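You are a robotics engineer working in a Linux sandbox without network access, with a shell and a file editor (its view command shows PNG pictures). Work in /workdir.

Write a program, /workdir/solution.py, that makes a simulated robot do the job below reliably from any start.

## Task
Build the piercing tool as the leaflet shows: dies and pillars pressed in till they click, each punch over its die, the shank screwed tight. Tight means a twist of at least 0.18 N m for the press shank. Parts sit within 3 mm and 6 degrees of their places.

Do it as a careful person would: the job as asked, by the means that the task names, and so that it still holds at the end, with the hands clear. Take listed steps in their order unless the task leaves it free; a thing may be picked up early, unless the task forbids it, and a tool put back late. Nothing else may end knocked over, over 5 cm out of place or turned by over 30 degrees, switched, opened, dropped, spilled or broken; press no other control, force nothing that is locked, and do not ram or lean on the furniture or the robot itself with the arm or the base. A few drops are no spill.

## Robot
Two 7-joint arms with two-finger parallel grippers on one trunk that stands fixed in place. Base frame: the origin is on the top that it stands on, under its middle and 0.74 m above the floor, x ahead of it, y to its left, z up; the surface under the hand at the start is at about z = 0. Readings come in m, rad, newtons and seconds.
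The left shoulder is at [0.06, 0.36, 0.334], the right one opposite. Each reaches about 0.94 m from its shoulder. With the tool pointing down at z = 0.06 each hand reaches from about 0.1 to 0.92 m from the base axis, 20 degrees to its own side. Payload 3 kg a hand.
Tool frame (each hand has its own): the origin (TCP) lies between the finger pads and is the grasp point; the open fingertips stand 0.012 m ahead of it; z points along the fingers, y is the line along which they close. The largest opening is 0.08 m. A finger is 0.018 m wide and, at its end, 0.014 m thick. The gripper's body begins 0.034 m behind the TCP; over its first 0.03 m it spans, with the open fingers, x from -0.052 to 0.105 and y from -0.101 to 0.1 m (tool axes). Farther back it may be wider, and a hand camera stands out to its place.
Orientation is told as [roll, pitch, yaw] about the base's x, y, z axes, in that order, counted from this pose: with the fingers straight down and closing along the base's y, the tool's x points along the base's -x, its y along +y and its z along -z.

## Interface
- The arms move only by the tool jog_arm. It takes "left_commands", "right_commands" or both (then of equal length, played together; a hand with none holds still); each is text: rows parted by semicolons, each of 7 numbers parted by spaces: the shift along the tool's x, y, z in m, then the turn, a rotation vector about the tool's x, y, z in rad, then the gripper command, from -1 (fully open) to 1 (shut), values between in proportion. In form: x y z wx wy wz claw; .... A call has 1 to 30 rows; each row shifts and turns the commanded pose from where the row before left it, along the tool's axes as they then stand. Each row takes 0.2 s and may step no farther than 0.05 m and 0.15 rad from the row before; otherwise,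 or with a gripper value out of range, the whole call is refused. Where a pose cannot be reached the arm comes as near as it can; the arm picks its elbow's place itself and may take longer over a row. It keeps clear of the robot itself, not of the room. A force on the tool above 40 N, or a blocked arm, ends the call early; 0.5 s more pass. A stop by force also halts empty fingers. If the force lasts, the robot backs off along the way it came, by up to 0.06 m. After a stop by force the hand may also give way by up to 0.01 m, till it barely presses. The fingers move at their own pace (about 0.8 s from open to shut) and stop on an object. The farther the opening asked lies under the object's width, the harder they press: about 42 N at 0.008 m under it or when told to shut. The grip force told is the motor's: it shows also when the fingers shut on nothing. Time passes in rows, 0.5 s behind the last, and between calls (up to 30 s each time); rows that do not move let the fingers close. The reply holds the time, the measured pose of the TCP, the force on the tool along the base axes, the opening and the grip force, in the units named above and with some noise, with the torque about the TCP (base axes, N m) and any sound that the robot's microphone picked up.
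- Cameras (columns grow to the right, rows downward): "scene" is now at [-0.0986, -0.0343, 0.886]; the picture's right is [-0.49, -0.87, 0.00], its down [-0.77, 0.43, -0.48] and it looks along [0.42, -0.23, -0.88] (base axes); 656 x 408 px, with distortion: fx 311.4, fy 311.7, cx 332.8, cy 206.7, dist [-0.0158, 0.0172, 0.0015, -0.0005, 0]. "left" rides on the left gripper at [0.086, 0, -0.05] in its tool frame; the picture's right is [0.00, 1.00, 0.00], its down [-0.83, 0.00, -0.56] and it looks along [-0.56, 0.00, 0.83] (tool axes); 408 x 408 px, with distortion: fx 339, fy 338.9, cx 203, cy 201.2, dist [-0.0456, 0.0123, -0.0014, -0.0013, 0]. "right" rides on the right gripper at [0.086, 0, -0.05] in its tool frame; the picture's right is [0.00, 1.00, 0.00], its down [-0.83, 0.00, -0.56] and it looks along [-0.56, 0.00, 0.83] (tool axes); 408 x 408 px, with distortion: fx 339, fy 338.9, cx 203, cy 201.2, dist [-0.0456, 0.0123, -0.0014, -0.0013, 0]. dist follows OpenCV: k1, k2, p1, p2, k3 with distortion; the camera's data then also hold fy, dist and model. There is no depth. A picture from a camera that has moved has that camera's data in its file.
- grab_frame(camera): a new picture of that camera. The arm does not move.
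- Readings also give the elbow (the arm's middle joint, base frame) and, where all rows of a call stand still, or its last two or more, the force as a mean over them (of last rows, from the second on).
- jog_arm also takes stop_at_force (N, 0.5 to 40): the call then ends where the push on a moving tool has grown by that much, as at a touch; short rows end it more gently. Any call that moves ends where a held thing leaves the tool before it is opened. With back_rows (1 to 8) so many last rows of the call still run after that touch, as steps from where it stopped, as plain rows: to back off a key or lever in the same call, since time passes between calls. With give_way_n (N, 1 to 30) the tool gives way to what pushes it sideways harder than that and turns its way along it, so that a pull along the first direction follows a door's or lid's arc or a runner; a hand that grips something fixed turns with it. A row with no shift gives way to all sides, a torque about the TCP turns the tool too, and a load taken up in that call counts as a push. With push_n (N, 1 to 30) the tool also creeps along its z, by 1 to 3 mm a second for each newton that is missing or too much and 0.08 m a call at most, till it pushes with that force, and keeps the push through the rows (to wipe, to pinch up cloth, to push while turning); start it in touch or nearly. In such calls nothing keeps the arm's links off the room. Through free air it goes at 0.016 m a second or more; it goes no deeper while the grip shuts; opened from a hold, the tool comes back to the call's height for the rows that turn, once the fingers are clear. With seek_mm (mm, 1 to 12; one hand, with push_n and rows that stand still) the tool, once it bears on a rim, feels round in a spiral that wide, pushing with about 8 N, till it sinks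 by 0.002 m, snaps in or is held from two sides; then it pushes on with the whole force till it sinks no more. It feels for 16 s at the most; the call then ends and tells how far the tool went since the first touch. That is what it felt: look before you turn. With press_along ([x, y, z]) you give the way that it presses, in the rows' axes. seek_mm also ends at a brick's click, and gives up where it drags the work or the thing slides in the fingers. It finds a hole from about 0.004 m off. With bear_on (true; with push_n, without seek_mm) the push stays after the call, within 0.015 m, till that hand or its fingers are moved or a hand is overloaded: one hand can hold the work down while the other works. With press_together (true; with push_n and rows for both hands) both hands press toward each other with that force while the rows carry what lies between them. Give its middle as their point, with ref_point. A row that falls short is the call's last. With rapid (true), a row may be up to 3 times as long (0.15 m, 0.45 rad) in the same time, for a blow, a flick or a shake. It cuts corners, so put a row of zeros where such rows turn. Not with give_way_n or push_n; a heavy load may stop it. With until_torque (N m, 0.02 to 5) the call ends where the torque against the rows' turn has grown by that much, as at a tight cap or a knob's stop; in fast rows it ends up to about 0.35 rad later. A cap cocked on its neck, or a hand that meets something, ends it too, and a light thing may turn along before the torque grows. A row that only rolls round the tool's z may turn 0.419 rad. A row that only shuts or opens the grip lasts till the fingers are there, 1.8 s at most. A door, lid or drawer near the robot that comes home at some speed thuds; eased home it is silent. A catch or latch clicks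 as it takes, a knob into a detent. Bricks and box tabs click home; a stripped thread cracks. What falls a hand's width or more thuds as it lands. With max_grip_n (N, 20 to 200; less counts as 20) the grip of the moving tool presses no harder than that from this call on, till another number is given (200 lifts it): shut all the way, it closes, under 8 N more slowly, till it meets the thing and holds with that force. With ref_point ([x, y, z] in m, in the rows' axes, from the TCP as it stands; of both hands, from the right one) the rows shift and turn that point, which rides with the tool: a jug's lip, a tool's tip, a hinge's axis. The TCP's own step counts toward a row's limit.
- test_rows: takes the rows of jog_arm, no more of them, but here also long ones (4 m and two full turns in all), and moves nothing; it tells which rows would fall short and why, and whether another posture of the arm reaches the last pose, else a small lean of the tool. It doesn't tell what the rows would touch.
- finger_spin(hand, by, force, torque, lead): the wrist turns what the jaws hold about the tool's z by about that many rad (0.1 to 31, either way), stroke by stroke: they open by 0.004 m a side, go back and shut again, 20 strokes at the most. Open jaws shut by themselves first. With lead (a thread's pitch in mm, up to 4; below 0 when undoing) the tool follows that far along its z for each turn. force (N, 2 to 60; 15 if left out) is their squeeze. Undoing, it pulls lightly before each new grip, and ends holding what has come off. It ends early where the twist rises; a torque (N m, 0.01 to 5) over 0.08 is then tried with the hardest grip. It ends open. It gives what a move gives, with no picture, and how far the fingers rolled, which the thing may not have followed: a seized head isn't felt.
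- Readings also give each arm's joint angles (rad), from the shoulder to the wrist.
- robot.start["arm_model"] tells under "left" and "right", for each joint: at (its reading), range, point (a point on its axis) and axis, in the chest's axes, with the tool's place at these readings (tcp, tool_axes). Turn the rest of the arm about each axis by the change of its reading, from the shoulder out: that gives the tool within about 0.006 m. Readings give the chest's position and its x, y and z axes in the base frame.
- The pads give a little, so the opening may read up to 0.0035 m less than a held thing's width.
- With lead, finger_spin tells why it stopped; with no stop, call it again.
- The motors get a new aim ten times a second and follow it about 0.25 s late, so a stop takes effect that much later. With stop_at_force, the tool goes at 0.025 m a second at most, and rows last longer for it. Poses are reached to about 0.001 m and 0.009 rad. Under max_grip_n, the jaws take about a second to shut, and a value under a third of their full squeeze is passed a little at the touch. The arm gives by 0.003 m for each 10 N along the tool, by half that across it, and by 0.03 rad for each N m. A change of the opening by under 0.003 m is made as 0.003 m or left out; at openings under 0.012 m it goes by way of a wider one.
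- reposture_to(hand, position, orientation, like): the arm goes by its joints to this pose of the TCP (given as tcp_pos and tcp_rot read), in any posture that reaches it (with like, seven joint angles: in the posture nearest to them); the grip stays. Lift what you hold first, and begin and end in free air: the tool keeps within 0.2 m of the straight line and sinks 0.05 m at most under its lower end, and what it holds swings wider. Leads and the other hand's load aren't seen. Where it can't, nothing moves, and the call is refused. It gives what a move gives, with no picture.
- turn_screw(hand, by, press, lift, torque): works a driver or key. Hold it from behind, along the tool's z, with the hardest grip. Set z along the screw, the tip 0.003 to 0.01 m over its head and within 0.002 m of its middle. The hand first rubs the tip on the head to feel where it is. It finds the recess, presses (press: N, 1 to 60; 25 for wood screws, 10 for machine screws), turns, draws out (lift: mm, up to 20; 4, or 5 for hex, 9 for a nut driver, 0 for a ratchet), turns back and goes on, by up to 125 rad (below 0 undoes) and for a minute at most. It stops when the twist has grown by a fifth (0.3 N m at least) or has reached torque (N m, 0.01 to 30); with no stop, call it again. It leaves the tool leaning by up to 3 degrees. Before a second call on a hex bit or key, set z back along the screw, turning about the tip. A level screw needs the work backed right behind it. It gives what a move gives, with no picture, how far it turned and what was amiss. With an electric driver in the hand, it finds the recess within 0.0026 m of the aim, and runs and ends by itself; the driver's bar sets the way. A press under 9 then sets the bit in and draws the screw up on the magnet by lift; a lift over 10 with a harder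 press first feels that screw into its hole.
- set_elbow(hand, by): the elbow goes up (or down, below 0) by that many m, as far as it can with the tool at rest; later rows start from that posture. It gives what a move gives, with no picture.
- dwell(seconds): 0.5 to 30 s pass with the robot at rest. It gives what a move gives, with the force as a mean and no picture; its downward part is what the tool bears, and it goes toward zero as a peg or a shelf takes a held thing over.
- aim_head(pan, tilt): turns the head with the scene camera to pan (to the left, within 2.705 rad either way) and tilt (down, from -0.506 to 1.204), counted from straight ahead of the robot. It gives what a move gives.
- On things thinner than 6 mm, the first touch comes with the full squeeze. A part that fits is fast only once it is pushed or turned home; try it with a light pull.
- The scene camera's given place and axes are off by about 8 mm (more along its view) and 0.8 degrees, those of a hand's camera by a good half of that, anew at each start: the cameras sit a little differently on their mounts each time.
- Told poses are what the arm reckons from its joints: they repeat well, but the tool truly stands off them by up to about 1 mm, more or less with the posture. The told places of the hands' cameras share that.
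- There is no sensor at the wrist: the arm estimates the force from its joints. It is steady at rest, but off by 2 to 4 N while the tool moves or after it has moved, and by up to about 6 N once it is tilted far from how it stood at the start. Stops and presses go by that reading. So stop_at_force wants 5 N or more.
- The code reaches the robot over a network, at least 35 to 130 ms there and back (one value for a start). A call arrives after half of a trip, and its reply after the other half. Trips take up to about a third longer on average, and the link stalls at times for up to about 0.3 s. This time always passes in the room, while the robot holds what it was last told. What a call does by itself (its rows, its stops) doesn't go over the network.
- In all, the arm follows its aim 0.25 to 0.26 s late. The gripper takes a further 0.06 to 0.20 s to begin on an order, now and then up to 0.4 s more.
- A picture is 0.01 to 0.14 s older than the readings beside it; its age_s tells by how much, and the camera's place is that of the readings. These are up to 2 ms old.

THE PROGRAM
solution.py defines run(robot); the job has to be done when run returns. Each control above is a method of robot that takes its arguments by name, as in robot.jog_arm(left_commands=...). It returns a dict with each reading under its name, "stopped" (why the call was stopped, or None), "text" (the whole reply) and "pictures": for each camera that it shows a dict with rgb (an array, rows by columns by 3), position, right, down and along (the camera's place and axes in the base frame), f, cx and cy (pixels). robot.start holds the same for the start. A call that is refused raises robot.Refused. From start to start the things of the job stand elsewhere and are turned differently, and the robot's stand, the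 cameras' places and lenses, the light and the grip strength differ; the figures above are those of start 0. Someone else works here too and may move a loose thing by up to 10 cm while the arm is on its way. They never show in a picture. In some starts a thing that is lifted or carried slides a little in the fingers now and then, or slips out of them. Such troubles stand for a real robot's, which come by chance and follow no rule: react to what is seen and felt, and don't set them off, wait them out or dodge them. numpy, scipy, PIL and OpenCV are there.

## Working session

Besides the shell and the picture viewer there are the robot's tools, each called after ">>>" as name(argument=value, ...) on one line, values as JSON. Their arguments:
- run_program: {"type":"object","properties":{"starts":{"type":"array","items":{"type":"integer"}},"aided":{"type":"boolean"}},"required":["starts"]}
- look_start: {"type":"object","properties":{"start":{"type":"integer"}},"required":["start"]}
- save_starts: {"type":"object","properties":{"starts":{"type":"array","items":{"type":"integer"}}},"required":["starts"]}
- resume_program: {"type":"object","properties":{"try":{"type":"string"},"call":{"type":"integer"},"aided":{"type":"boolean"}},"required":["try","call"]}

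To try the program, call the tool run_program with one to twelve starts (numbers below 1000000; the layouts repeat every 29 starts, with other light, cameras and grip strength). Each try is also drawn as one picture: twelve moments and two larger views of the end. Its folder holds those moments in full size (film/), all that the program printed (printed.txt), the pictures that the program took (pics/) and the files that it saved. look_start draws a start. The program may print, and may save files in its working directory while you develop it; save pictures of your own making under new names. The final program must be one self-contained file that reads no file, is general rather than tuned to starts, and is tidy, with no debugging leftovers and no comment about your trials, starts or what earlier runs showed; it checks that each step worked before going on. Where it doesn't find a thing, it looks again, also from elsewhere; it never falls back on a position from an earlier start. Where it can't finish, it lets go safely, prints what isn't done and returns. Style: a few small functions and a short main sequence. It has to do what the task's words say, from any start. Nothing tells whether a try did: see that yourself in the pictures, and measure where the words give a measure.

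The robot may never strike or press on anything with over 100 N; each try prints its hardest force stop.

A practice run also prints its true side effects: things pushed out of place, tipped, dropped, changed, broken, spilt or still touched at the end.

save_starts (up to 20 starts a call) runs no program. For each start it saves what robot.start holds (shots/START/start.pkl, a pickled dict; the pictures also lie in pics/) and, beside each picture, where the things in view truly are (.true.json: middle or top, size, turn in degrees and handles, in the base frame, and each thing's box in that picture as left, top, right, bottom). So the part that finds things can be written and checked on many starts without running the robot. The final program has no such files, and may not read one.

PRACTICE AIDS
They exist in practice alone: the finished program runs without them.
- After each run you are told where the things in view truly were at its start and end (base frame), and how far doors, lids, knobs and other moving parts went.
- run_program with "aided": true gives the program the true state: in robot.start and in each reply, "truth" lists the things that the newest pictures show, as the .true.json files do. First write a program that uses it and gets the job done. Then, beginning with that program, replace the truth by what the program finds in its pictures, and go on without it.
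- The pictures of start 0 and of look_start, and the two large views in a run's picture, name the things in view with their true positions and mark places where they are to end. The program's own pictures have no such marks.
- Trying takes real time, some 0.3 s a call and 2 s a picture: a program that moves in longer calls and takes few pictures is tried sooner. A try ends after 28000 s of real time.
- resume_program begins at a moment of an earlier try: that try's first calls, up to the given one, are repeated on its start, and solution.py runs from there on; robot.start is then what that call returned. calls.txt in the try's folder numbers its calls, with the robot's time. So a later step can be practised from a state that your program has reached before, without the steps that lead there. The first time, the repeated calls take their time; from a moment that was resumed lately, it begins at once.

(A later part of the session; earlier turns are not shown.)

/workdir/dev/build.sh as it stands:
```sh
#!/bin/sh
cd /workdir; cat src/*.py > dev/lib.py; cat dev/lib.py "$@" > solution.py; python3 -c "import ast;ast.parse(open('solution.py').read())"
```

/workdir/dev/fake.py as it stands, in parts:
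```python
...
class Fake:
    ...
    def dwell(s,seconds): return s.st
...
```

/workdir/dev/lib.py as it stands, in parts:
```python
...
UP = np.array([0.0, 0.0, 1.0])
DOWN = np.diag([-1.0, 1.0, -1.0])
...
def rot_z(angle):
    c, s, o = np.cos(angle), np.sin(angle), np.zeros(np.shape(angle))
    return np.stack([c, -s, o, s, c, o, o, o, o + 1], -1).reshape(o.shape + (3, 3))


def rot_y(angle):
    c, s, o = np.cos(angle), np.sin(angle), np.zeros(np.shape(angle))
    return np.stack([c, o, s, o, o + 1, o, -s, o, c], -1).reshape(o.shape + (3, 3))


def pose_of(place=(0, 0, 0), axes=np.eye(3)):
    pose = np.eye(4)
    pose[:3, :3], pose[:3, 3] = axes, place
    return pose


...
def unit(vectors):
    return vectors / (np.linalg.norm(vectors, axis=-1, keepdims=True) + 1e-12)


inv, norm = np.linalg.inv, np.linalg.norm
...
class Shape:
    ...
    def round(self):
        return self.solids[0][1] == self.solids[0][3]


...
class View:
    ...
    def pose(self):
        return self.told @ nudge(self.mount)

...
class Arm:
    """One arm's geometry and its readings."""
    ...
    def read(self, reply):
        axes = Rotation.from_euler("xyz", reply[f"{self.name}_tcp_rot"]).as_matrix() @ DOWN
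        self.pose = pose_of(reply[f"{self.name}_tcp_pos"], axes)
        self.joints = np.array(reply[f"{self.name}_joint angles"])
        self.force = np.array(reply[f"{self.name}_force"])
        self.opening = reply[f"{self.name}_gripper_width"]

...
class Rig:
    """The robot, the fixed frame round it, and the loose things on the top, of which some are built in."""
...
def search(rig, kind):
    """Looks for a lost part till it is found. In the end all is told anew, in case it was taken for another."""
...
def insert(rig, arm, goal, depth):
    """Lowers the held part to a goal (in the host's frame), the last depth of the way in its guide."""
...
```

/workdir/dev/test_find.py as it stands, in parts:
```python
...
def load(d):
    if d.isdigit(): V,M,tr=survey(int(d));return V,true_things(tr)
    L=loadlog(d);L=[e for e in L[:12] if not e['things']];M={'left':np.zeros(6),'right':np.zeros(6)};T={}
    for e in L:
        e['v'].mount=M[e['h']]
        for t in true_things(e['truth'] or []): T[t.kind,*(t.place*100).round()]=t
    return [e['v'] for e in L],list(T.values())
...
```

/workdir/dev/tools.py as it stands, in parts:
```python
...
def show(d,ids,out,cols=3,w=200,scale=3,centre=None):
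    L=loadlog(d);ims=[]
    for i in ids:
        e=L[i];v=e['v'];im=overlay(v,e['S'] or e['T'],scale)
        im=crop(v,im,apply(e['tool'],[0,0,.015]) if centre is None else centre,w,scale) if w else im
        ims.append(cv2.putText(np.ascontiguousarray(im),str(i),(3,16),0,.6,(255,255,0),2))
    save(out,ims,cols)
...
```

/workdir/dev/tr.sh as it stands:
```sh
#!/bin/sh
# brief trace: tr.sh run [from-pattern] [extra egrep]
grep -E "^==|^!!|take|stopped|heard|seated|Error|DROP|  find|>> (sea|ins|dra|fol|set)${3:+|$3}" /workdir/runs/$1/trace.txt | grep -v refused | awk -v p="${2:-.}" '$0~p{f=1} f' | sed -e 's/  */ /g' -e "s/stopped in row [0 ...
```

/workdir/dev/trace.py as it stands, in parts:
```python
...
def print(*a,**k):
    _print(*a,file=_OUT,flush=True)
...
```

>>> run_program(starts=[2,6,47,19,26], aided=true)

```text
start 2: the program ran to its end; ended at 197 s after 98 calls; force stops 0; side effects: none; picture: runs/025_start2/film.png
truly, at the start (base frame, m): die shoe middle [0.268, 0.281, 0.01], turned 56.0 degrees; blue die spring middle [0.167, 0.309, 0.014], turned -59.0 degrees; stripper collar middle [0.233, 0.096, 0.006], turned -103.0 degrees; blue die spring middle [0.438, 0.138, 0.014], turned -137.0 degrees; large piercing punch middle [0.394, 0.168, 0.031], turned -139.0 degrees; black stripper plate middle [0.111, 0.165, 0.005], turned -40.0 degrees; orange punch plate middle [0.312, 0.006, 0.018], turned 56.0 degrees; guide pillar middle [0.583, 0.389, 0.052], turned -130.0 degrees; guide pillar middle [0.549, 0.349, 0.052], turned -130.0 degrees; large die button middle [0.292, 0.133, 0.01], turned 59.0 degrees; small die button middle [0.518, 0.176, 0.01], turned -38.0 degrees; press shank middle [0.328, 0.464,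 0.018], turned -156.0 degrees; piercing tool leaflet middle [0.521, -0.027, 0.133], turned -130.0 degrees; reducer leaflet middle [0.888, -0.04, 0.133], turned 45.0 degrees; pillar and punch holder middle [0.532, 0.329, 0.012], turned -130.0 degrees
truly, at the end (base frame, m): die shoe middle [0.268, 0.281, 0.01], turned 56.0 degrees; stripper collar middle [0.205, 0.355, 0.006], turned -57.0 degrees; blue die spring middle [0.167, 0.309, 0.014], turned -59.0 degrees; stripper collar middle [0.233, 0.096, 0.006], turned -103.0 degrees; blue die spring middle [0.438, 0.138, 0.014], turned -137.0 degrees; large piercing punch middle [0.394, 0.168, 0.031], turned -139.0 degrees; small piercing punch middle [0.257, 0.426, 0.031], turned -135.0 degrees; black stripper plate middle [0.111, 0.165, 0.005], turned -40.0 degrees; orange punch plate middle [0.312, 0.006, 0.018], turned 56.0 degrees; guide pillar middle [0.583, 0.389, 0.052], turned -130.0 degrees; guide pillar middle [0.549, 0.349, 0.052], turned -130.0 degrees; large die button middle [0.292, 0.133, 0.01], turned 59.0 degrees; small die button middle [0.518, 0.176, 0.01], turned -38.0 degrees; press shank middle [0.328, 0.464, 0.018], turned -156.0 degrees

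start 6: the program ran to its end; ended at 199 s after 95 calls; force stops 0; side effects: none; picture: runs/025_start6/film.png
truly, at the start (base frame, m): die shoe middle [0.332, -0.233, 0.01], turned -45.0 degrees; stripper collar middle [0.402, -0.417, 0.006], turned 154.0 degrees; blue die spring middle [0.592, -0.473, 0.014], turned 12.0 degrees; stripper collar middle [0.388, -0.334, 0.006], turned 104.0 degrees; blue die spring middle [0.29, -0.388, 0.014], turned -97.0 degrees; large piercing punch middle [0.235, -0.237, 0.031], turned -158.0 degrees; small piercing punch middle [0.313, -0.108, 0.031], turned -51.0 degrees; black stripper plate middle [0.163, -0.281, 0.005], turned -21.0 degrees; orange punch plate middle [0.452, -0.194, 0.018], turned 161.0 degrees; guide pillar middle [0.142, 0.03, 0.052], turned -21.0 degrees; guide pillar middle [0.191, 0.011, 0.052], turned -21.0 degrees; large die button middle [0.474, -0.351, 0.01], turned -58.0 degrees; small die button middle [0.152, -0.101, 0.01], turned 59.0 degrees; press shank middle [0.03, -0.191, 0.018], turned -45.0 degrees; piercing tool leaflet middle [0.625, -0.096, 0.133], turned -44.0 degrees; reducer leaflet middle [0.605, 0.323, 0.133], turned 135.0 degrees
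truly, at the end (base frame, m): die shoe middle [0.332, -0.233, 0.01], turned -45.0 degrees; stripper collar middle [0.402, -0.417, 0.006], turned 154.0 degrees; blue die spring middle [0.592, -0.473, 0.014], turned 12.0 degrees; stripper collar middle [0.388, -0.334, 0.006], turned 104.0 degrees; blue die spring middle [0.29, -0.388, 0.014], turned -97.0 degrees; large piercing punch middle [0.235, -0.237, 0.031], turned -158.0 degrees; small piercing punch middle [0.313, -0.108, 0.031], turned -51.0 degrees; black stripper plate middle [0.259, -0.306, 0.005], turned -21.0 degrees; orange punch plate middle [0.452, -0.194, 0.018], turned 161.0 degrees; guide pillar middle [0.142, 0.03, 0.052], turned -21.0 degrees; guide pillar middle [0.191, 0.011, 0.052], turned -21.0 degrees; large die button middle [0.474, -0.351, 0.01], turned -58.0 degrees; small die button middle [0.152, -0.101, 0.01], turned 59.0 degrees; press shank middle [0.03, -0.191, 0.018], turned -45.0 degrees

start 47: the program ran to its end; ended at 168 s after 84 calls; force stops 0; side effects: none; picture: runs/025_start47/film.png
truly, at the start (base frame, m): die shoe middle [0.418, 0.199, 0.01], turned -47.0 degrees; stripper collar middle [0.251, 0.023, 0.006], turned -107.0 degrees; blue die spring middle [0.24, 0.089, 0.014], turned 118.0 degrees; stripper collar middle [0.299, 0.353, 0.006], turned 154.0 degrees; blue die spring middle [0.147, 0.012, 0.014], turned -77.0 degrees; large piercing punch middle [0.575, 0.295, 0.031], turned -149.0 degrees; small piercing punch middle [0.152, 0.168, 0.031], turned -102.0 degrees; black stripper plate middle [0.194, 0.41, 0.005], turned 117.0 degrees; orange punch plate middle [-0.006, 0.192, 0.018], turned 114.0 degrees; guide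 pillar middle [0.568, 0.404, 0.052], turned -131.0 degrees; guide pillar middle [0.534, 0.364, 0.052], turned -131.0 degrees; large die button middle [0.527, 0.255, 0.01], turned 46.0 degrees; small die button middle [0.502, 0.537, 0.01], turned -163.0 degrees; press shank middle [0.313, 0.437, 0.018], turned -72.0 degrees; piercing tool leaflet middle [0.622, 0.088, 0.133], turned -136.0 degrees; pillar and punch holder middle [0.517, 0.345, 0.012], turned -131.0 degrees
truly, at the end (base frame, m): die shoe middle [0.418, 0.199, 0.01], turned -47.0 degrees; stripper collar middle [0.251, 0.023, 0.006], turned -107.0 degrees; blue die spring middle [0.24, 0.089, 0.014], turned 118.0 degrees; stripper collar middle [0.299, 0.353, 0.006], turned 154.0 degrees; blue die spring middle [0.147, 0.012, 0.014], turned -77.0 degrees; large piercing punch middle [0.575, 0.295, 0.031], turned -149.0 degrees; small piercing punch middle [0.152, 0.168, 0.031], turned -102.0 degrees; black stripper plate middle [0.246, 0.324, 0.005], turned 115.0 degrees; orange punch plate middle [-0.006, 0.192, 0.018], turned 114.0 degrees; guide pillar middle [0.568, 0.404, 0.052], turned -131.0 degrees; guide pillar middle [0.534, 0.364, 0.052], turned -131.0 degrees; large die button middle [0.527, 0.255, 0.01], turned 46.0 degrees; small die button middle [0.502, 0.537, 0.01], turned -163.0 degrees; press shank middle [0.313, 0.437, 0.018], turned -72.0 degrees

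start 19: the program ran to its end; ended at 156 s after 80 calls; force stops 0; side effects: none; picture: runs/025_start19/film.png
truly, at the start (base frame, m): die shoe middle [0.271, 0.165, 0.01], turned -133.0 degrees; stripper collar middle [0.2, 0.073, 0.006], turned -47.0 degrees; blue die spring middle [0.218, 0.028, 0.014], turned -34.0 degrees; stripper collar middle [0.226, -0.045, 0.006], turned 104.0 degrees; blue die spring middle [0.287, 0.342, 0.014], turned 89.0 degrees; large piercing punch middle [0.363, 0.34, 0.031], turned -108.0 degrees; small piercing punch middle [0.471, 0.247, 0.031], turned -49.0 degrees; black stripper plate middle [0.169, 0.243, 0.005], turned -118.0 degrees; orange punch plate middle [0.127, -0.168, 0.018], turned -144.0 degrees; guide pillar middle [0.501, 0.37, 0.052], turned -132.0 degrees; guide pillar middle [0.466, 0.331, 0.052], turned -132.0 degrees; large die button middle [0.482, 0.199, 0.01], turned 35.0 degrees; small die button middle [0.137, 0.101, 0.01], turned -70.0 degrees; press shank middle [0.369, 0.108, 0.018], turned -73.0 degrees; piercing tool leaflet middle [0.529, -0.002, 0.133], turned -146.0 degrees; pillar and punch holder middle [0.449, 0.312, 0.012], turned -132.0 degrees
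truly, at the end (base frame, m): die shoe middle [0.271, 0.165, 0.01], turned -133.0 degrees; stripper collar middle [0.2, 0.073, 0.006], turned -47.0 degrees; blue die spring middle [0.218, 0.028, 0.014], turned -34.0 degrees; stripper collar middle [0.226, -0.045, 0.006], turned 104.0 degrees; blue die spring middle [0.287, 0.342, 0.014], turned 89.0 degrees; large piercing punch middle [0.363, 0.34, 0.031], turned -108.0 degrees; small piercing punch middle [0.471, 0.247, 0.031], turned -49.0 degrees; black stripper plate middle [0.166, 0.21, 0.005], turned -116.0 degrees; orange punch plate middle [0.127, -0.168, 0.018], turned -144.0 degrees; guide pillar middle [0.501, 0.37, 0.052], turned -132.0 degrees; guide pillar middle [0.466, 0.331, 0.052], turned -132.0 degrees; large die button middle [0.482, 0.199, 0.01], turned 35.0 degrees; small die button middle [0.137, 0.101, 0.01], turned -70.0 degrees; press shank middle [0.369, 0.108, 0.018], turned -73.0 degrees

start 26: the program ran to its end; ended at 158 s after 79 calls; force stops 0; side effects: none; picture: runs/025_start26/film.png
truly, at the start (base frame, m): die shoe middle [0.332, 0.233, 0.01], turned -135.0 degrees; stripper collar middle [0.243, 0.301, 0.006], turned 81.0 degrees; blue die spring middle [0.315, 0.374, 0.014], turned -28.0 degrees; stripper collar middle [0.35, 0.136, 0.006], turned 87.0 degrees; blue die spring middle [0.222, 0.108, 0.014], turned -115.0 degrees; large piercing punch middle [0.531, 0.493, 0.031], turned -53.0 degrees; small piercing punch middle [0.688, 0.335, 0.031], turned -29.0 degrees; black stripper plate middle [0.134, 0.185, 0.005], turned -140.0 degrees; orange punch plate middle [0.19, 0.01, 0.018], turned -52.0 degrees; guide pillar middle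 [0.535, 0.303, 0.052], turned -123.0 degrees; guide pillar middle [0.507, 0.26, 0.052], turned -123.0 degrees; large die button middle [0.48, 0.487, 0.01], turned 139.0 degrees; small die button middle [0.444, 0.318, 0.01], turned -133.0 degrees; press shank middle [0.639, 0.224, 0.018], turned -9.0 degrees; piercing tool leaflet middle [0.48, -0.022, 0.133], turned -136.0 degrees; pillar and punch holder middle [0.493, 0.238, 0.012], turned -123.0 degrees
truly, at the end (base frame, m): die shoe middle [0.332, 0.233, 0.01], turned -135.0 degrees; stripper collar middle [0.243, 0.301, 0.006], turned 81.0 degrees; blue die spring middle [0.315, 0.374, 0.014], turned -28.0 degrees; stripper collar middle [0.35, 0.136, 0.006], turned 87.0 degrees; blue die spring middle [0.222, 0.108, 0.014], turned -115.0 degrees; large piercing punch middle [0.531, 0.493, 0.031], turned -53.0 degrees; small piercing punch middle [0.688, 0.335, 0.031], turned -29.0 degrees; black stripper plate middle [0.145, 0.141, 0.005], turned -138.0 degrees; orange punch plate middle [0.19, 0.01, 0.018], turned -52.0 degrees; guide pillar middle [0.535, 0.303, 0.052], turned -123.0 degrees; guide pillar middle [0.507, 0.26, 0.052], turned -123.0 degrees; large die button middle [0.48, 0.487, 0.01], turned 139.0 degrees; small die button middle [0.444, 0.318, 0.01], turned -133.0 degrees; press shank middle [0.639, 0.224, 0.018], turned -9.0 degrees
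```

```bash
cd /workdir; sh dev/tr.sh 025_start2 "." "spot|missing" | tail -22; sh dev/tr.sh 025_start6 "drag" "spot|jog" | head -14;  sh dev/tr.sh 025_start19 "drag" "spot|jog" | head -14
```

```text
 find [('punch plate', 0.44, [311, 5, 0.0], 0), ('holder', 0.34, [530, 328, 0.0], 0)]
 find [('holder', 0.67, [532, 329, -0.0], 0)]
 find [('spring', 0.78, [167, 309, 0.0], 0), ('spring', 0.75, [438, 138, 0.0], 0), ('large die', 0.74, [293, 133, 0.0], 0), ('punc
 missing []
 take right spring [166.6 309.3 0 ] slant -0.58 cost 7.9+6.7
!! #56 the right arm did not get through
 take right spring [166.6 309.3 0 ] slant -0.50 cost 8.5+7.2
 spot v12 spring 0.64 [-0.6 1.4 0 0 0 0 ]
 spot v13 spring 0.62 [-0.7 0.3 0 0 0 0 ]
!! #67 the fingers missed the spring
 spot v14 stripper 0.61 [ 0.5 -0.5 0 0 0 3.1]
 spot v15 spring 0.73 [ 0.7 -0.6 0 0 0 0 ]
!! #88 end of experiment
 >> drag #53
 #54 jog l t112 [-236.8 792.8 520.6] F [ 0.7 -2.5 0.4] w0.0 
 #64 jog l t142 [ 213. -301.6 140.7] F [ 0.8 -2.7 0.4] w0.0 
 spot v12 stripper 0.73 [-0.5 0 0 0 0 23. ]
 #67 jog l t147 [ 212.9 -300.7 32.5] F [ 0.6 0 -0.1] w0.0 
 #68 jog l t150 [ 213.6 -300.9 22.2] F [ 0 -1.3 1.5] w0.0 {'force'}
 #69 jog l t151 [ 213.7 -301.3 22.1] F [-0.5 -0.5 4.9] w0.0 
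 #70 jog l t157 [ 311.1 -325.5 22. ] F [-1.4 -2.7 4.8] w0.0 
 #71 jog l t160 [ 311.5 -325.3 139.8] F [-1.3 -1.1 0.7] w0.0 
 #72 jog l t163 [ 311.5 -325.3 140.2] F [-1.3 -1.1 0.6] w0.0 
 #73 jog r t165 [-414.7 -584.3 521.2] F [0.4 0.3 1.5] w80.0 
 spot v13 stripper 0.67 [ 0.1 -0.1 0 0 0 5.1]
 spot v14 spring 0.76 [ 1.3 -0.3 0 0 0 0 ]
 spot v15 spring 0.76 [ 1.3 -0.2 0 0 0 0 ]
 >> drag #52
 #53 jog r t110 [337. 71.4 389.3] F [-0.5 -0.6 -0.7] w0.0 
 spot v12 stripper 0.72 [0.7 0.3 0 0 0 2.2]
 #57 jog r t116 [144.1 194.7 32.1] F [-0.1 -0.5 0.4] w0.0 
 #58 jog r t120 [144. 195.2 22.3] F [-0.5 0.6 -0.6] w0.0 {'force'}
 #59 jog r t120 [144. 195.6 22.2] F [ 0 -0.1 3.9] w0.0 
 #60 jog r t124 [143.7 145.1 22.3] F [-0.2 0.8 5.3] w0.0 
 #61 jog r t126 [143.7 143.9 140.3] F [-0.4 0.6 -1.1] w0.0 
 #62 jog l t130 [-237.3 792.8 520.8] F [ 0 -1.1 0 ] w80.0 
 #63 jog r t131 [143.7 143.9 140. ] F [-0.3 0.5 -1.2] w0.0 
 spot v13 stripper 0.72 [-3.4 16.5 0 0 0 38.9]
 spot v14 spring 0.77 [ 0 -1. 0 0 0 0.]
 spot v15 spring 0.77 [ 0.9 -0.5 0 0 0 0 ]
!! #74 end of experiment
```

```bash
cd /workdir; sed -n '/take right spring/,/#70/p' runs/025_start2/trace.txt | cut -c1-330; cat > tmp/h3.py <<'E'
import sys;sys.path.insert(0,'/workdir/dev')
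from tools import *
show('025_start2',[12,13],'tmp/o.png',2,0,1.6)
E
python3 tmp/h3.py
```

```text
  take right spring [166.6 309.3   0. ] slant -0.58 cost 7.9+6.7
    #51 jog r t108 [337.   71.7 388.8] F [-0.7 -1.4  1.6] w40.0 sl1.05 
    #52 rep l t110 [-401.2  610.7  520.8] F [ 0.3  0.9 -1.4] w80.0 sl0.31 
    #53 rep r t112 [295.2 214.6 204.7] F [ 1.2 -1.4  1.5] w40.0 sl1.20 
!! #53 reposture_to was refused: it found no way there; nothing moved
    #54 rep r t113 [239.8 266.2 157.4] F [ 0.  -0.7  1.1] w40.0 sl1.08 
!! #54 reposture_to was refused: it found no way there; nothing moved
    #55 rep r t114 [206.3 285.8 147.4] F [-0.2 -0.2  1.4] w40.0 sl0.93 
!! #55 reposture_to was refused: it found no way there; nothing moved
    #56 jog r t116 [179.5 296.5 148.1] F [ 0.3 -2.   1.4] w40.0 sl0.76 
!! #56 the right arm did not get through
    #57 jog l t118 [-400.2  611.5  520.7] F [-0.1  0.9 -2.3] w80.0 sl0.31 
    #58 jog r t119 [179.7 296.4 148. ] F [ 0.5 -2.   1.5] w40.0 sl0.76 
  take right spring [166.6 309.3   0. ] slant -0.50 cost 8.5+7.2
    #59 rep r t130 [242.8 302.4 195.4] F [-1.2 -0.3  0.4] w40.0 sl0.87 
    #60 rep r t132 [176.4 304.3 147.2] F [-0.4  0.   1.7] w40.0 sl1.04 
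   spot v12 spring 0.64 [-0.6  1.4  0.   0.   0.   0. ]
    #63 jog r t135 [175.7 305.7  85.7] F [ 0.3 -1.5  2. ] w40.0 sl0.92 
   spot v13 spring 0.62 [-0.7  0.3  0.   0.   0.   0. ]
    #66 jog r t137 [175.5 305.7  85.9] F [ 0.3 -1.5  2. ] w40.0 sl0.92 
    #67 jog r t139 [175.3 305.  148.1] F [-0.2 -2.4  0.1] w40.0 sl1.04 
!! #67 the fingers missed the spring
    #68 jog l t141 [-400.2  611.5  520.7] F [-0.2  1.  -2.2] w80.0 sl0.31 
    #69 jog r t142 [175.5 305.  147.9] F [-0.2 -2.5  0.2] w40.0 sl1.04 
    #70 rep r t144 [ 656.1 -213.3  415.4] F [-0.4 -0.2 -0.3] w40.0 sl1.22 
```

View /workdir/tmp/o.png

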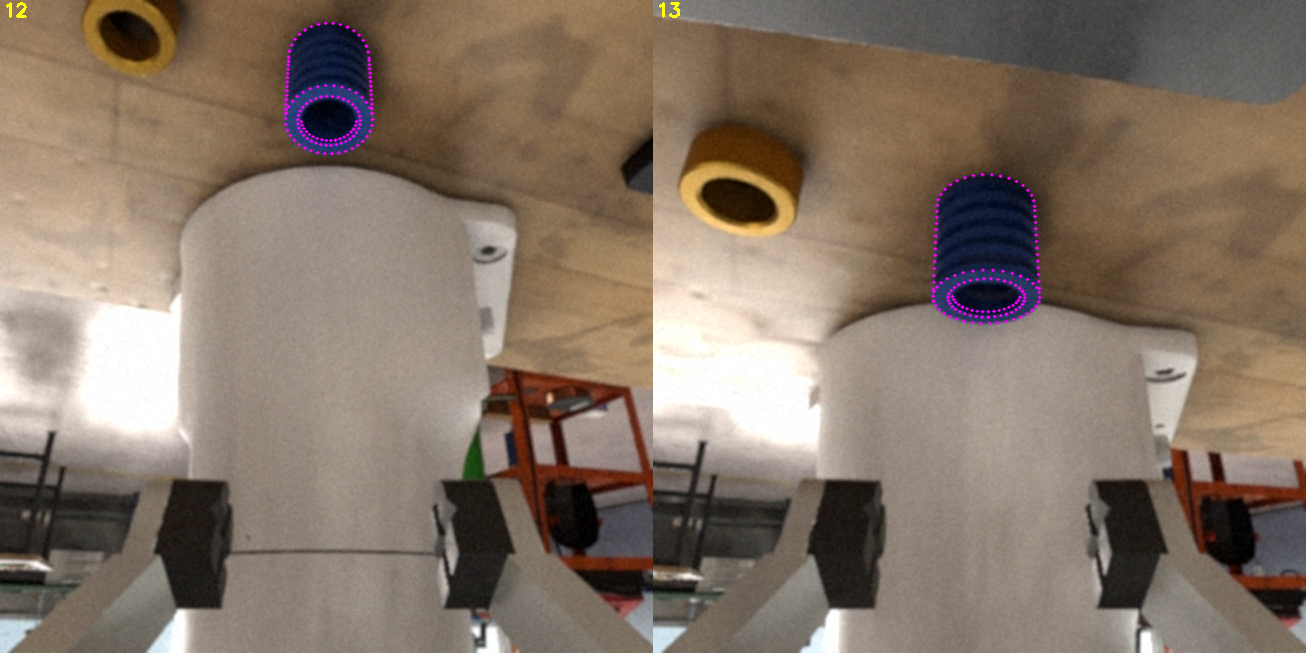

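```bash
cd /workdir; cat dev/exp_margin.py; grep -n "^6[3-6]\b" runs/025_start2/calls.txt | cut -c1-300 | head; ls runs/025_start2 runs/016_start23; cat runs/016_start23/printed.txt | head -60
```

```text
def run(robot):
    np.set_printoptions(suppress=True,linewidth=200,precision=3)
    rig=Rig(robot)
    for arm in rig.arms: rig.lift(arm,.4)
    for arm in sorted(rig.arms, key=lambda arm: -abs(arm.pose[1, 3])): rig.park(arm, np.array([0.4, 0, 0]))
    P=pose_of((.53,-.005,0),rot_z(np.radians(-37)))@pose_of((0,-.022,0))
    rig.frame+=[Thing('leaflet',P@nudge([0,0,.133,1.06,0,0])),Thing('far side',P@pose_of((0,.69,0)))];rig.floor=.1
    L,R=rig.arms
    def gaps(arm,q):
        o=rig.other(arm);B=arm.balls(q);ob=o.balls(o.joints)
        return 'other %.3f frame %s self %.3f slack %.2f'%(gap_between(np.vstack(B[2:]),np.vstack(ob)),np.array([gap_to_things(np.vstack(B[2:]),[f]) for f in rig.frame[:4]]),gap_between(np.vstack([B[4][3:],*B[5:]]),np.vstack(B[:2])),arm.slack(q))
    for arm,a,b,yaw,z in ((L,(.3,-.29),(.14,-.34),3.09,.14),(L,(.3,-.29),(.14,-.34),1.5,.14),(L,(.12,-.12),(.08,-.28),1.5,.14),(L,(.24,.05),(.08,.02),3.14,.16),(L,(.24,.05),(.08,.02),1.5,.16),(R,(.36,-.3),(.18,-.34),0,.14),(R,(.36,-.3),(.18,-.34),3,.14),(R,(.14,-.09),(.08,-.24),1.5,.14)):
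        poses=[pose_of((*p,z),rot_z(yaw)@DOWN) for p in np.linspace(a,b,17)]
        c,q=rig.stance(arm,poses[:4]);print('==',arm.name,a,b,yaw,c,q)
        if q is None: continue
        try: rig.go(arm,q)
        except Trouble as t: print(t);continue
        mode='rep';last=''
        for p in poses:
            Q=arm.postures(p);d=norm(np.nan_to_num(Q-arm.joints,nan=9),axis=1);q=Q[d.argmin()]
            o=rig.other(arm)
            if arm.room(q,rig.frame,np.vstack(o.balls(o.joints)))<.004: print(mode,'ok to my limit',last);break
            if mode=='rep':
                try:
                    rig.call('reposture_to',hand=arm.name,position=p[:3,3].tolist(),like=q.tolist(),orientation=Rotation.from_matrix(p[:3,:3]@DOWN).as_euler('xyz').tolist());arm.aim=p
                except Trouble: print('rep last ok',last,'\n refused at',gaps(arm,q));mode='jog'
            if mode=='jog' and not rig.slide(arm,p,stop_at_force=15): print('jog short',gaps(arm,arm.joints),rig.reply['text'][:200]);break
            last=gaps(arm,arm.joints)
        else: print(mode,'ok to the end',last)
        rig.slide(arm,poses[0])
63:63 134.9 s jog_arm
64:64 135.9 s dwell
65:65 135.9 s grab_frame
66:66 136.8 s jog_arm
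runs/016_start23:
calls.txt
film.png
printed.txt
rows.pkl
solution.py

runs/025_start2:
calls.txt
film
film.png
log.pkl
pics
printed.txt
solution.py
states.pkl
trace.txt
240
```

```bash
cd /workdir; cat dev/exp_rows.py; python3 - <<'E'
import pickle
d=pickle.load(open('runs/016_start23/rows.pkl','rb'));print(type(d),len(d));print(str(d[0])[:1500])
E
```

```text
import pickle
def run(robot):
    rig=Rig(robot);rig.floor=0.12;out=[];dice=np.random.default_rng(1)
    for arm in rig.arms: rig.lift(arm,0.4)
    for arm in sorted(rig.arms, key=lambda arm: -abs(arm.pose[1, 3])): rig.park(arm, np.array([0.4, 0, 0]))
    rig.frame+=[Thing(k,np.array(p)) for k,p in [('leaflet', [[-0.7071, 0.3457, -0.6168, 0.6044], [-0.7071, -0.3457, 0.6168, 0.0536], [0.0, 0.8724, 0.4889, 0.133], [0.0, 0.0, 0.0, 1.0]]), ('far side', [[-0.7071, 0.7071, 0.0, 1.0923], [-0.7071, -0.7071, 0.0, -0.4343], [0.0, 0.0, 1.0, 0.0], [0.0, 0.0, 0.0, 1.0]])]]
    SHAPES['arm base'].berth=0
    for arm in rig.arms:
      s=np.sign(arm.shoulder[1])
      for name,c,angles in (('other',(.06,-.36*s),(-.6*s,1.7*s)),('own',(.06,.36*s),(-1.7*s,1.2*s))):
        n=0
        for _ in range(400):
            if n>=30: break
            th=dice.uniform(*sorted(angles));d=np.array([np.cos(th),np.sin(th),0]);slant=dice.choice([0,.25,.5,.75,1.])
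            flip=dice.choice([0,np.pi]) if slant<.7 else 0
            A=rot_z(th+dice.uniform(-.7,.7))@rot_y(slant)@rot_z(flip)@DOWN
            P=pose_of(np.r_[c,.19]+.29*d,A)
            cost,q=rig.stance(arm,[P,pose_of(-.1*d-UP*.16)@P])
            if cost>5: continue
            try: rig.go(arm,q)
            except Trouble as t: continue
            n+=1
            for z in (.02,.05):
                R=arm.pose[:3,:3];rows=[UP*(z-arm.pose[2,3])-.08*d]+[-d*.004]*29
                r=robot.test_rows(**{arm.name+'_commands':';'.join('%.5f %.5f %.5f 0 0 0 0'%tuple(v@R) for v in rows)})
                out.append((arm.name,name,arm.joints.copy(),arm.pose.copy(),rig.other(arm).joints.copy(),rows,r['text']))
    pickle.dump(out,open('rows.pkl','wb'));print(len(out))
<class 'list'> 240
('left', 'other', array([-0.044,  1.302,  1.567,  1.963, -1.326,  1.468, -3.36 ]), array([[-5.26769134e-01, -8.49996733e-01,  4.45355316e-03,
         2.88600000e-01],
       [-8.50006047e-01,  5.26772773e-01, -4.07074370e-04,
        -1.80900000e-01],
       [-1.99999867e-03, -3.99998133e-03, -9.99990000e-01,
         1.89900000e-01],
       [ 0.00000000e+00,  0.00000000e+00,  0.00000000e+00,
         1.00000000e+00]]), array([-2.229, -0.099, -0.091,  1.698, -0.012,  1.543,  0.007]), [array([-0.06299945, -0.04930588, -0.1699    ]), array([-0.00314997, -0.00246529, -0.        ]), array([-0.00314997, -0.00246529, -0.        ]), array([-0.00314997, -0.00246529, -0.        ]), array([-0.00314997, -0.00246529, -0.        ]), array([-0.00314997, -0.00246529, -0.        ]), array([-0.00314997, -0.00246529, -0.        ]), array([-0.00314997, -0.00246529, -0.        ]), array([-0.00314997, -0.00246529, -0.        ]), array([-0.00314997, -0.00246529, -0.        ]), array([-0.00314997, -0.00246529, -0.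        ]), array([-0.00314997, -0.00246529, -0.        ]), array([-0.00314997, -0.00246529, -0.        ]), array([-0.00314997, -0.00246529, -0.        ]), array([-0.00314997, -0.00246529, -0.        ]), array([-0.00314997, -0.00246529, -0.        ]), array([-0.00314997, -0.00246529, -0.        ]), array([-0.00314997, -0.00246529, -0.        ]), array([-0.00314997, -0.00246529, -0.        ]), array([-0.00314997, -0.00246529, -0.        ]), array([-0.00314997, -0.00246529, -0.        ]), a
```

```bash
cd /workdir; python3 - <<'E'
import pickle
d=pickle.load(open('runs/016_start23/rows.pkl','rb'));print(d[0][-1][:700])
E
cat > dev/exp_rows2.py <<'E'
import pickle,re
def run(robot):
    rig=Rig(robot);arm=rig.arms[1];base=np.array([.06,.36,0]);d=unit(np.array([.167,.309,0])-base);out=[]
    R0=arm.pose[:3,:3];print(arm.pose)
    def probe(A,z):
        P=pose_of(base+.168*d+UP*.148,A);ch=inv(arm.pose)@P
        rows=[np.r_[ch[:3,3],Rotation.from_matrix(ch[:3,:3]).as_rotvec()],np.r_[UP@A*(z-.148),0,0,0]]+[np.r_[-d@A*.0025,0,0,0]]*28
        r=robot.test_rows(right_commands=';'.join(' '.join('%.5f'%v for v in row)+' 0' for row in rows))
        out.append((A,z,r['text']));m=re.search(r'rows? (\d+)',str(r.get('right hand would fall short','')))
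        return 168-2.5*(int(m.group(1))-3) if m else 0
    h0=np.arctan2(d[1],d[0])
    for slant in (-.5,-.58,-.66,-.75,-.9,1,1.15):
        for dh in (-.7,-.35,0,.35,.7):
            A=rot_z(h0+dh+np.pi*(slant>0))@rot_z(np.pi)@rot_y(slant)@DOWN if slant<0 else rot_z(h0+dh)@rot_y(slant)@DOWN
            print(slant,dh,(A[:,2]@d).round(2),[probe(A,z) for z in (.03,.06,.09,.12)])
    print(out[0][2]);pickle.dump(out,open('rows.pkl','wb'))
E
sh dev/build.sh dev/exp_rows2.py
```

```text
left hand would fall short: row 3, 4, 5, 6, 7, 8, 9, 10, 11, 12, 13, 14, 15, 16, 17, 18, 19, 20, 21, 22, 23, 24, 25, 26, 27, 28, 29, 30 (row 3: the arm would meet the robot's body; short by 0.005 m and 0.0 rad; no clear posture reaches the last pose from here)
```

>>> resume_program(try="025_start2", call=62, aided=true)

```text
start 2: the program crashed; ended at 133 s after 0 calls; force stops 0; side effects: none; picture: runs/026_start2/film.png
truly, at the start (base frame, m): die shoe middle [0.268, 0.281, 0.01], turned 56.0 degrees; blue die spring middle [0.167, 0.309, 0.014], turned -59.0 degrees; stripper collar middle [0.233, 0.096, 0.006], turned -103.0 degrees; blue die spring middle [0.438, 0.138, 0.014], turned -137.0 degrees; large piercing punch middle [0.394, 0.168, 0.031], turned -139.0 degrees; black stripper plate middle [0.111, 0.165, 0.005], turned -40.0 degrees; orange punch plate middle [0.312, 0.006, 0.018], turned 56.0 degrees; guide pillar middle [0.583, 0.389, 0.052], turned -130.0 degrees; guide pillar middle [0.549, 0.349, 0.052], turned -130.0 degrees; large die button middle [0.292, 0.133, 0.01], turned 59.0 degrees; small die button middle [0.518, 0.176, 0.01], turned -38.0 degrees; press shank middle [0.328, 0.464, 0.018], turned -156.0 degrees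; piercing tool leaflet middle [0.521, -0.027, 0.133], turned -130.0 degrees; reducer leaflet middle [0.888, -0.04, 0.133], turned 45.0 degrees; pillar and punch holder middle [0.532, 0.329, 0.012], turned -130.0 degrees
truly, at the end (base frame, m): die shoe middle [0.268, 0.281, 0.01], turned 56.0 degrees; stripper collar middle [0.205, 0.355, 0.006], turned -57.0 degrees; blue die spring middle [0.167, 0.309, 0.014], turned -59.0 degrees; stripper collar middle [0.233, 0.096, 0.006], turned -103.0 degrees; small piercing punch middle [0.257, 0.426, 0.031], turned -135.0 degrees; black stripper plate middle [0.111, 0.165, 0.005], turned -40.0 degrees; orange punch plate middle [0.312, 0.006, 0.018], turned 56.0 degrees; guide pillar middle [0.583, 0.389, 0.052], turned -130.0 degrees; guide pillar middle [0.549, 0.349, 0.052], turned -130.0 degrees; large die button middle [0.292, 0.133, 0.01], turned 59.0 degrees; pillar and punch holder middle [0.532, 0.329, 0.012], turned -130.0 degrees
Traceback (most recent call last):
  File "solution.py", line 1525, in run
    rig=Rig(robot);arm=rig.arms[1];base=np.array([.06,.36,0]);d=unit(np.array([.167,.309,0])-base);out=[]
  File "solution.py", line 718, in __init__
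    self.arms = [Arm(name, robot.start) for name in ("left", "right")]
                 ~~~^^^^^^^^^^^^^^^^^^^
  File "solution.py", line 601, in __init__
    picture = start["pictures"][name]
              ~~~~~~~~~~~~~~~~~^^^^^^
KeyError: 'left'
```

```bash
cd /workdir; python3 - <<'E'
s=open('dev/exp_rows2.py').read()
s=s.replace("rig=Rig(robot);arm=rig.arms[1];","st=pickle.loads(pickle.load(open('/workdir/runs/025_start2/states.pkl','rb'))['T67']);arm=Arm.__new__(Arm);vars(arm).update(st['arms'][1]);arm.read(robot.dwell(seconds=.5));")
open('dev/exp_rows2.py','w').write(s)
E
sh dev/build.sh dev/exp_rows2.py
```

```text
(no output)
```

>>> resume_program(try="025_start2", call=62, aided=true)

```text
start 2: the program ran to its end; ended at 140 s after 141 calls; force stops 0; side effects: none; picture: runs/027_start2/film.png
truly, at the start (base frame, m): die shoe middle [0.268, 0.281, 0.01], turned 56.0 degrees; blue die spring middle [0.167, 0.309, 0.014], turned -59.0 degrees; stripper collar middle [0.233, 0.096, 0.006], turned -103.0 degrees; blue die spring middle [0.438, 0.138, 0.014], turned -137.0 degrees; large piercing punch middle [0.394, 0.168, 0.031], turned -139.0 degrees; black stripper plate middle [0.111, 0.165, 0.005], turned -40.0 degrees; orange punch plate middle [0.312, 0.006, 0.018], turned 56.0 degrees; guide pillar middle [0.583, 0.389, 0.052], turned -130.0 degrees; guide pillar middle [0.549, 0.349, 0.052], turned -130.0 degrees; large die button middle [0.292, 0.133, 0.01], turned 59.0 degrees; small die button middle [0.518, 0.176, 0.01], turned -38.0 degrees; press shank middle [0.328, 0.464, 0.018], turned -156.0 degrees; piercing tool leaflet middle [0.521, -0.027, 0.133], turned -130.0 degrees; reducer leaflet middle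 [0.888, -0.04, 0.133], turned 45.0 degrees; pillar and punch holder middle [0.532, 0.329, 0.012], turned -130.0 degrees
truly, at the end (base frame, m): die shoe middle [0.268, 0.281, 0.01], turned 56.0 degrees; stripper collar middle [0.205, 0.355, 0.006], turned -57.0 degrees; blue die spring middle [0.167, 0.309, 0.014], turned -59.0 degrees; stripper collar middle [0.233, 0.096, 0.006], turned -103.0 degrees; small piercing punch middle [0.257, 0.426, 0.031], turned -135.0 degrees; black stripper plate middle [0.111, 0.165, 0.005], turned -40.0 degrees; orange punch plate middle [0.312, 0.006, 0.018], turned 56.0 degrees; guide pillar middle [0.583, 0.389, 0.052], turned -130.0 degrees; large die button middle [0.292, 0.133, 0.01], turned 59.0 degrees
[[ 0.79643838 -0.42190824 -0.43321975  0.1761    ]
 [-0.36969987 -0.90663684  0.20330187  0.3045    ]
 [-0.47854772 -0.00175612 -0.87805979  0.1475    ]
 [ 0.          0.          0.          1.        ]]
-0.5 -0.7 -0.37 [133.0, 135.5, 135.5, 135.5]
-0.5 -0.35 -0.45 [130.5, 130.5, 125.5, 125.5]
-0.5 0 -0.48 [128.0, 128.0, 120.5, 0]
-0.5 0.35 -0.45 [130.5, 130.5, 123.0, 123.0]
-0.5 0.7 -0.37 [130.5, 133.0, 133.0, 133.0]
-0.58 -0.7 -0.42 [130.5, 135.5, 135.5, 135.5]
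-0.58 -0.35 -0.51 [125.5, 125.5, 125.5, 125.5]
-0.58 0 -0.55 [123.0, 123.0, 115.5, 0]
-0.58 0.35 -0.51 [125.5, 125.5, 123.0, 123.0]
-0.58 0.7 -0.42 [128.0, 133.0, 133.0, 133.0]
-0.66 -0.7 -0.47 [130.5, 135.5, 135.5, 135.5]
-0.66 -0.35 -0.58 [120.5, 125.5, 125.5, 125.5]
-0.66 0 -0.61 [115.5, 115.5, 115.5, 115.5]
-0.66 0.35 -0.58 [120.5, 123.0, 123.0, 123.0]
-0.66 0.7 -0.47 [128.0, 133.0, 133.0, 133.0]
-0.75 -0.7 -0.52 [130.5, 135.5, 135.5, 135.5]
-0.75 -0.35 -0.64 [118.0, 125.5, 125.5, 125.5]
-0.75 0 -0.68 [110.5, 115.5, 115.5, 115.5]
-0.75 0.35 -0.64 [118.0, 123.0, 123.0, 123.0]
-0.75 0.7 -0.52 [128.0, 133.0, 133.0, 133.0]
-0.9 -0.7 -0.6 [130.5, 135.5, 135.5, 135.5]
-0.9 -0.35 -0.74 [123.0, 125.5, 125.5, 125.5]
-0.9 0 -0.78 [113.0, 118.0, 118.0, 118.0]
-0.9 0.35 -0.74 [120.5, 123.0, 123.0, 123.0]
-0.9 0.7 -0.6 [130.5, 135.5, 135.5, 135.5]
1 -0.7 -0.64 [133.0, 135.5, 135.5, 135.5]
1 -0.35 -0.79 [173.0, 173.0, 173.0, 173.0]
1 0 -0.84 [173.0, 173.0, 173.0, 173.0]
1 0.35 -0.79 [120.5, 125.5, 125.5, 125.5]
1 0.7 -0.64 [130.5, 133.0, 133.0, 133.0]
1.15 -0.7 -0.7 [135.5, 135.5, 135.5, 135.5]
1.15 -0.35 -0.86 [173.0, 173.0, 173.0, 173.0]
1.15 0 -0.91 [173.0, 173.0, 173.0, 173.0]
1.15 0.35 -0.86 [123.0, 123.0, 123.0, 123.0]
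1.15 0.7 -0.7 [170.5, 135.5, 135.5, 135.5]
right hand would fall short: row 17, 18, 19, 20, 21, 22, 23, 24, 25, 26, 27, 28, 29, 30 (row 17: the arm would meet the robot's body; short by 0.003 m and 0.0 rad; no clear posture reaches the last pose from here)
```

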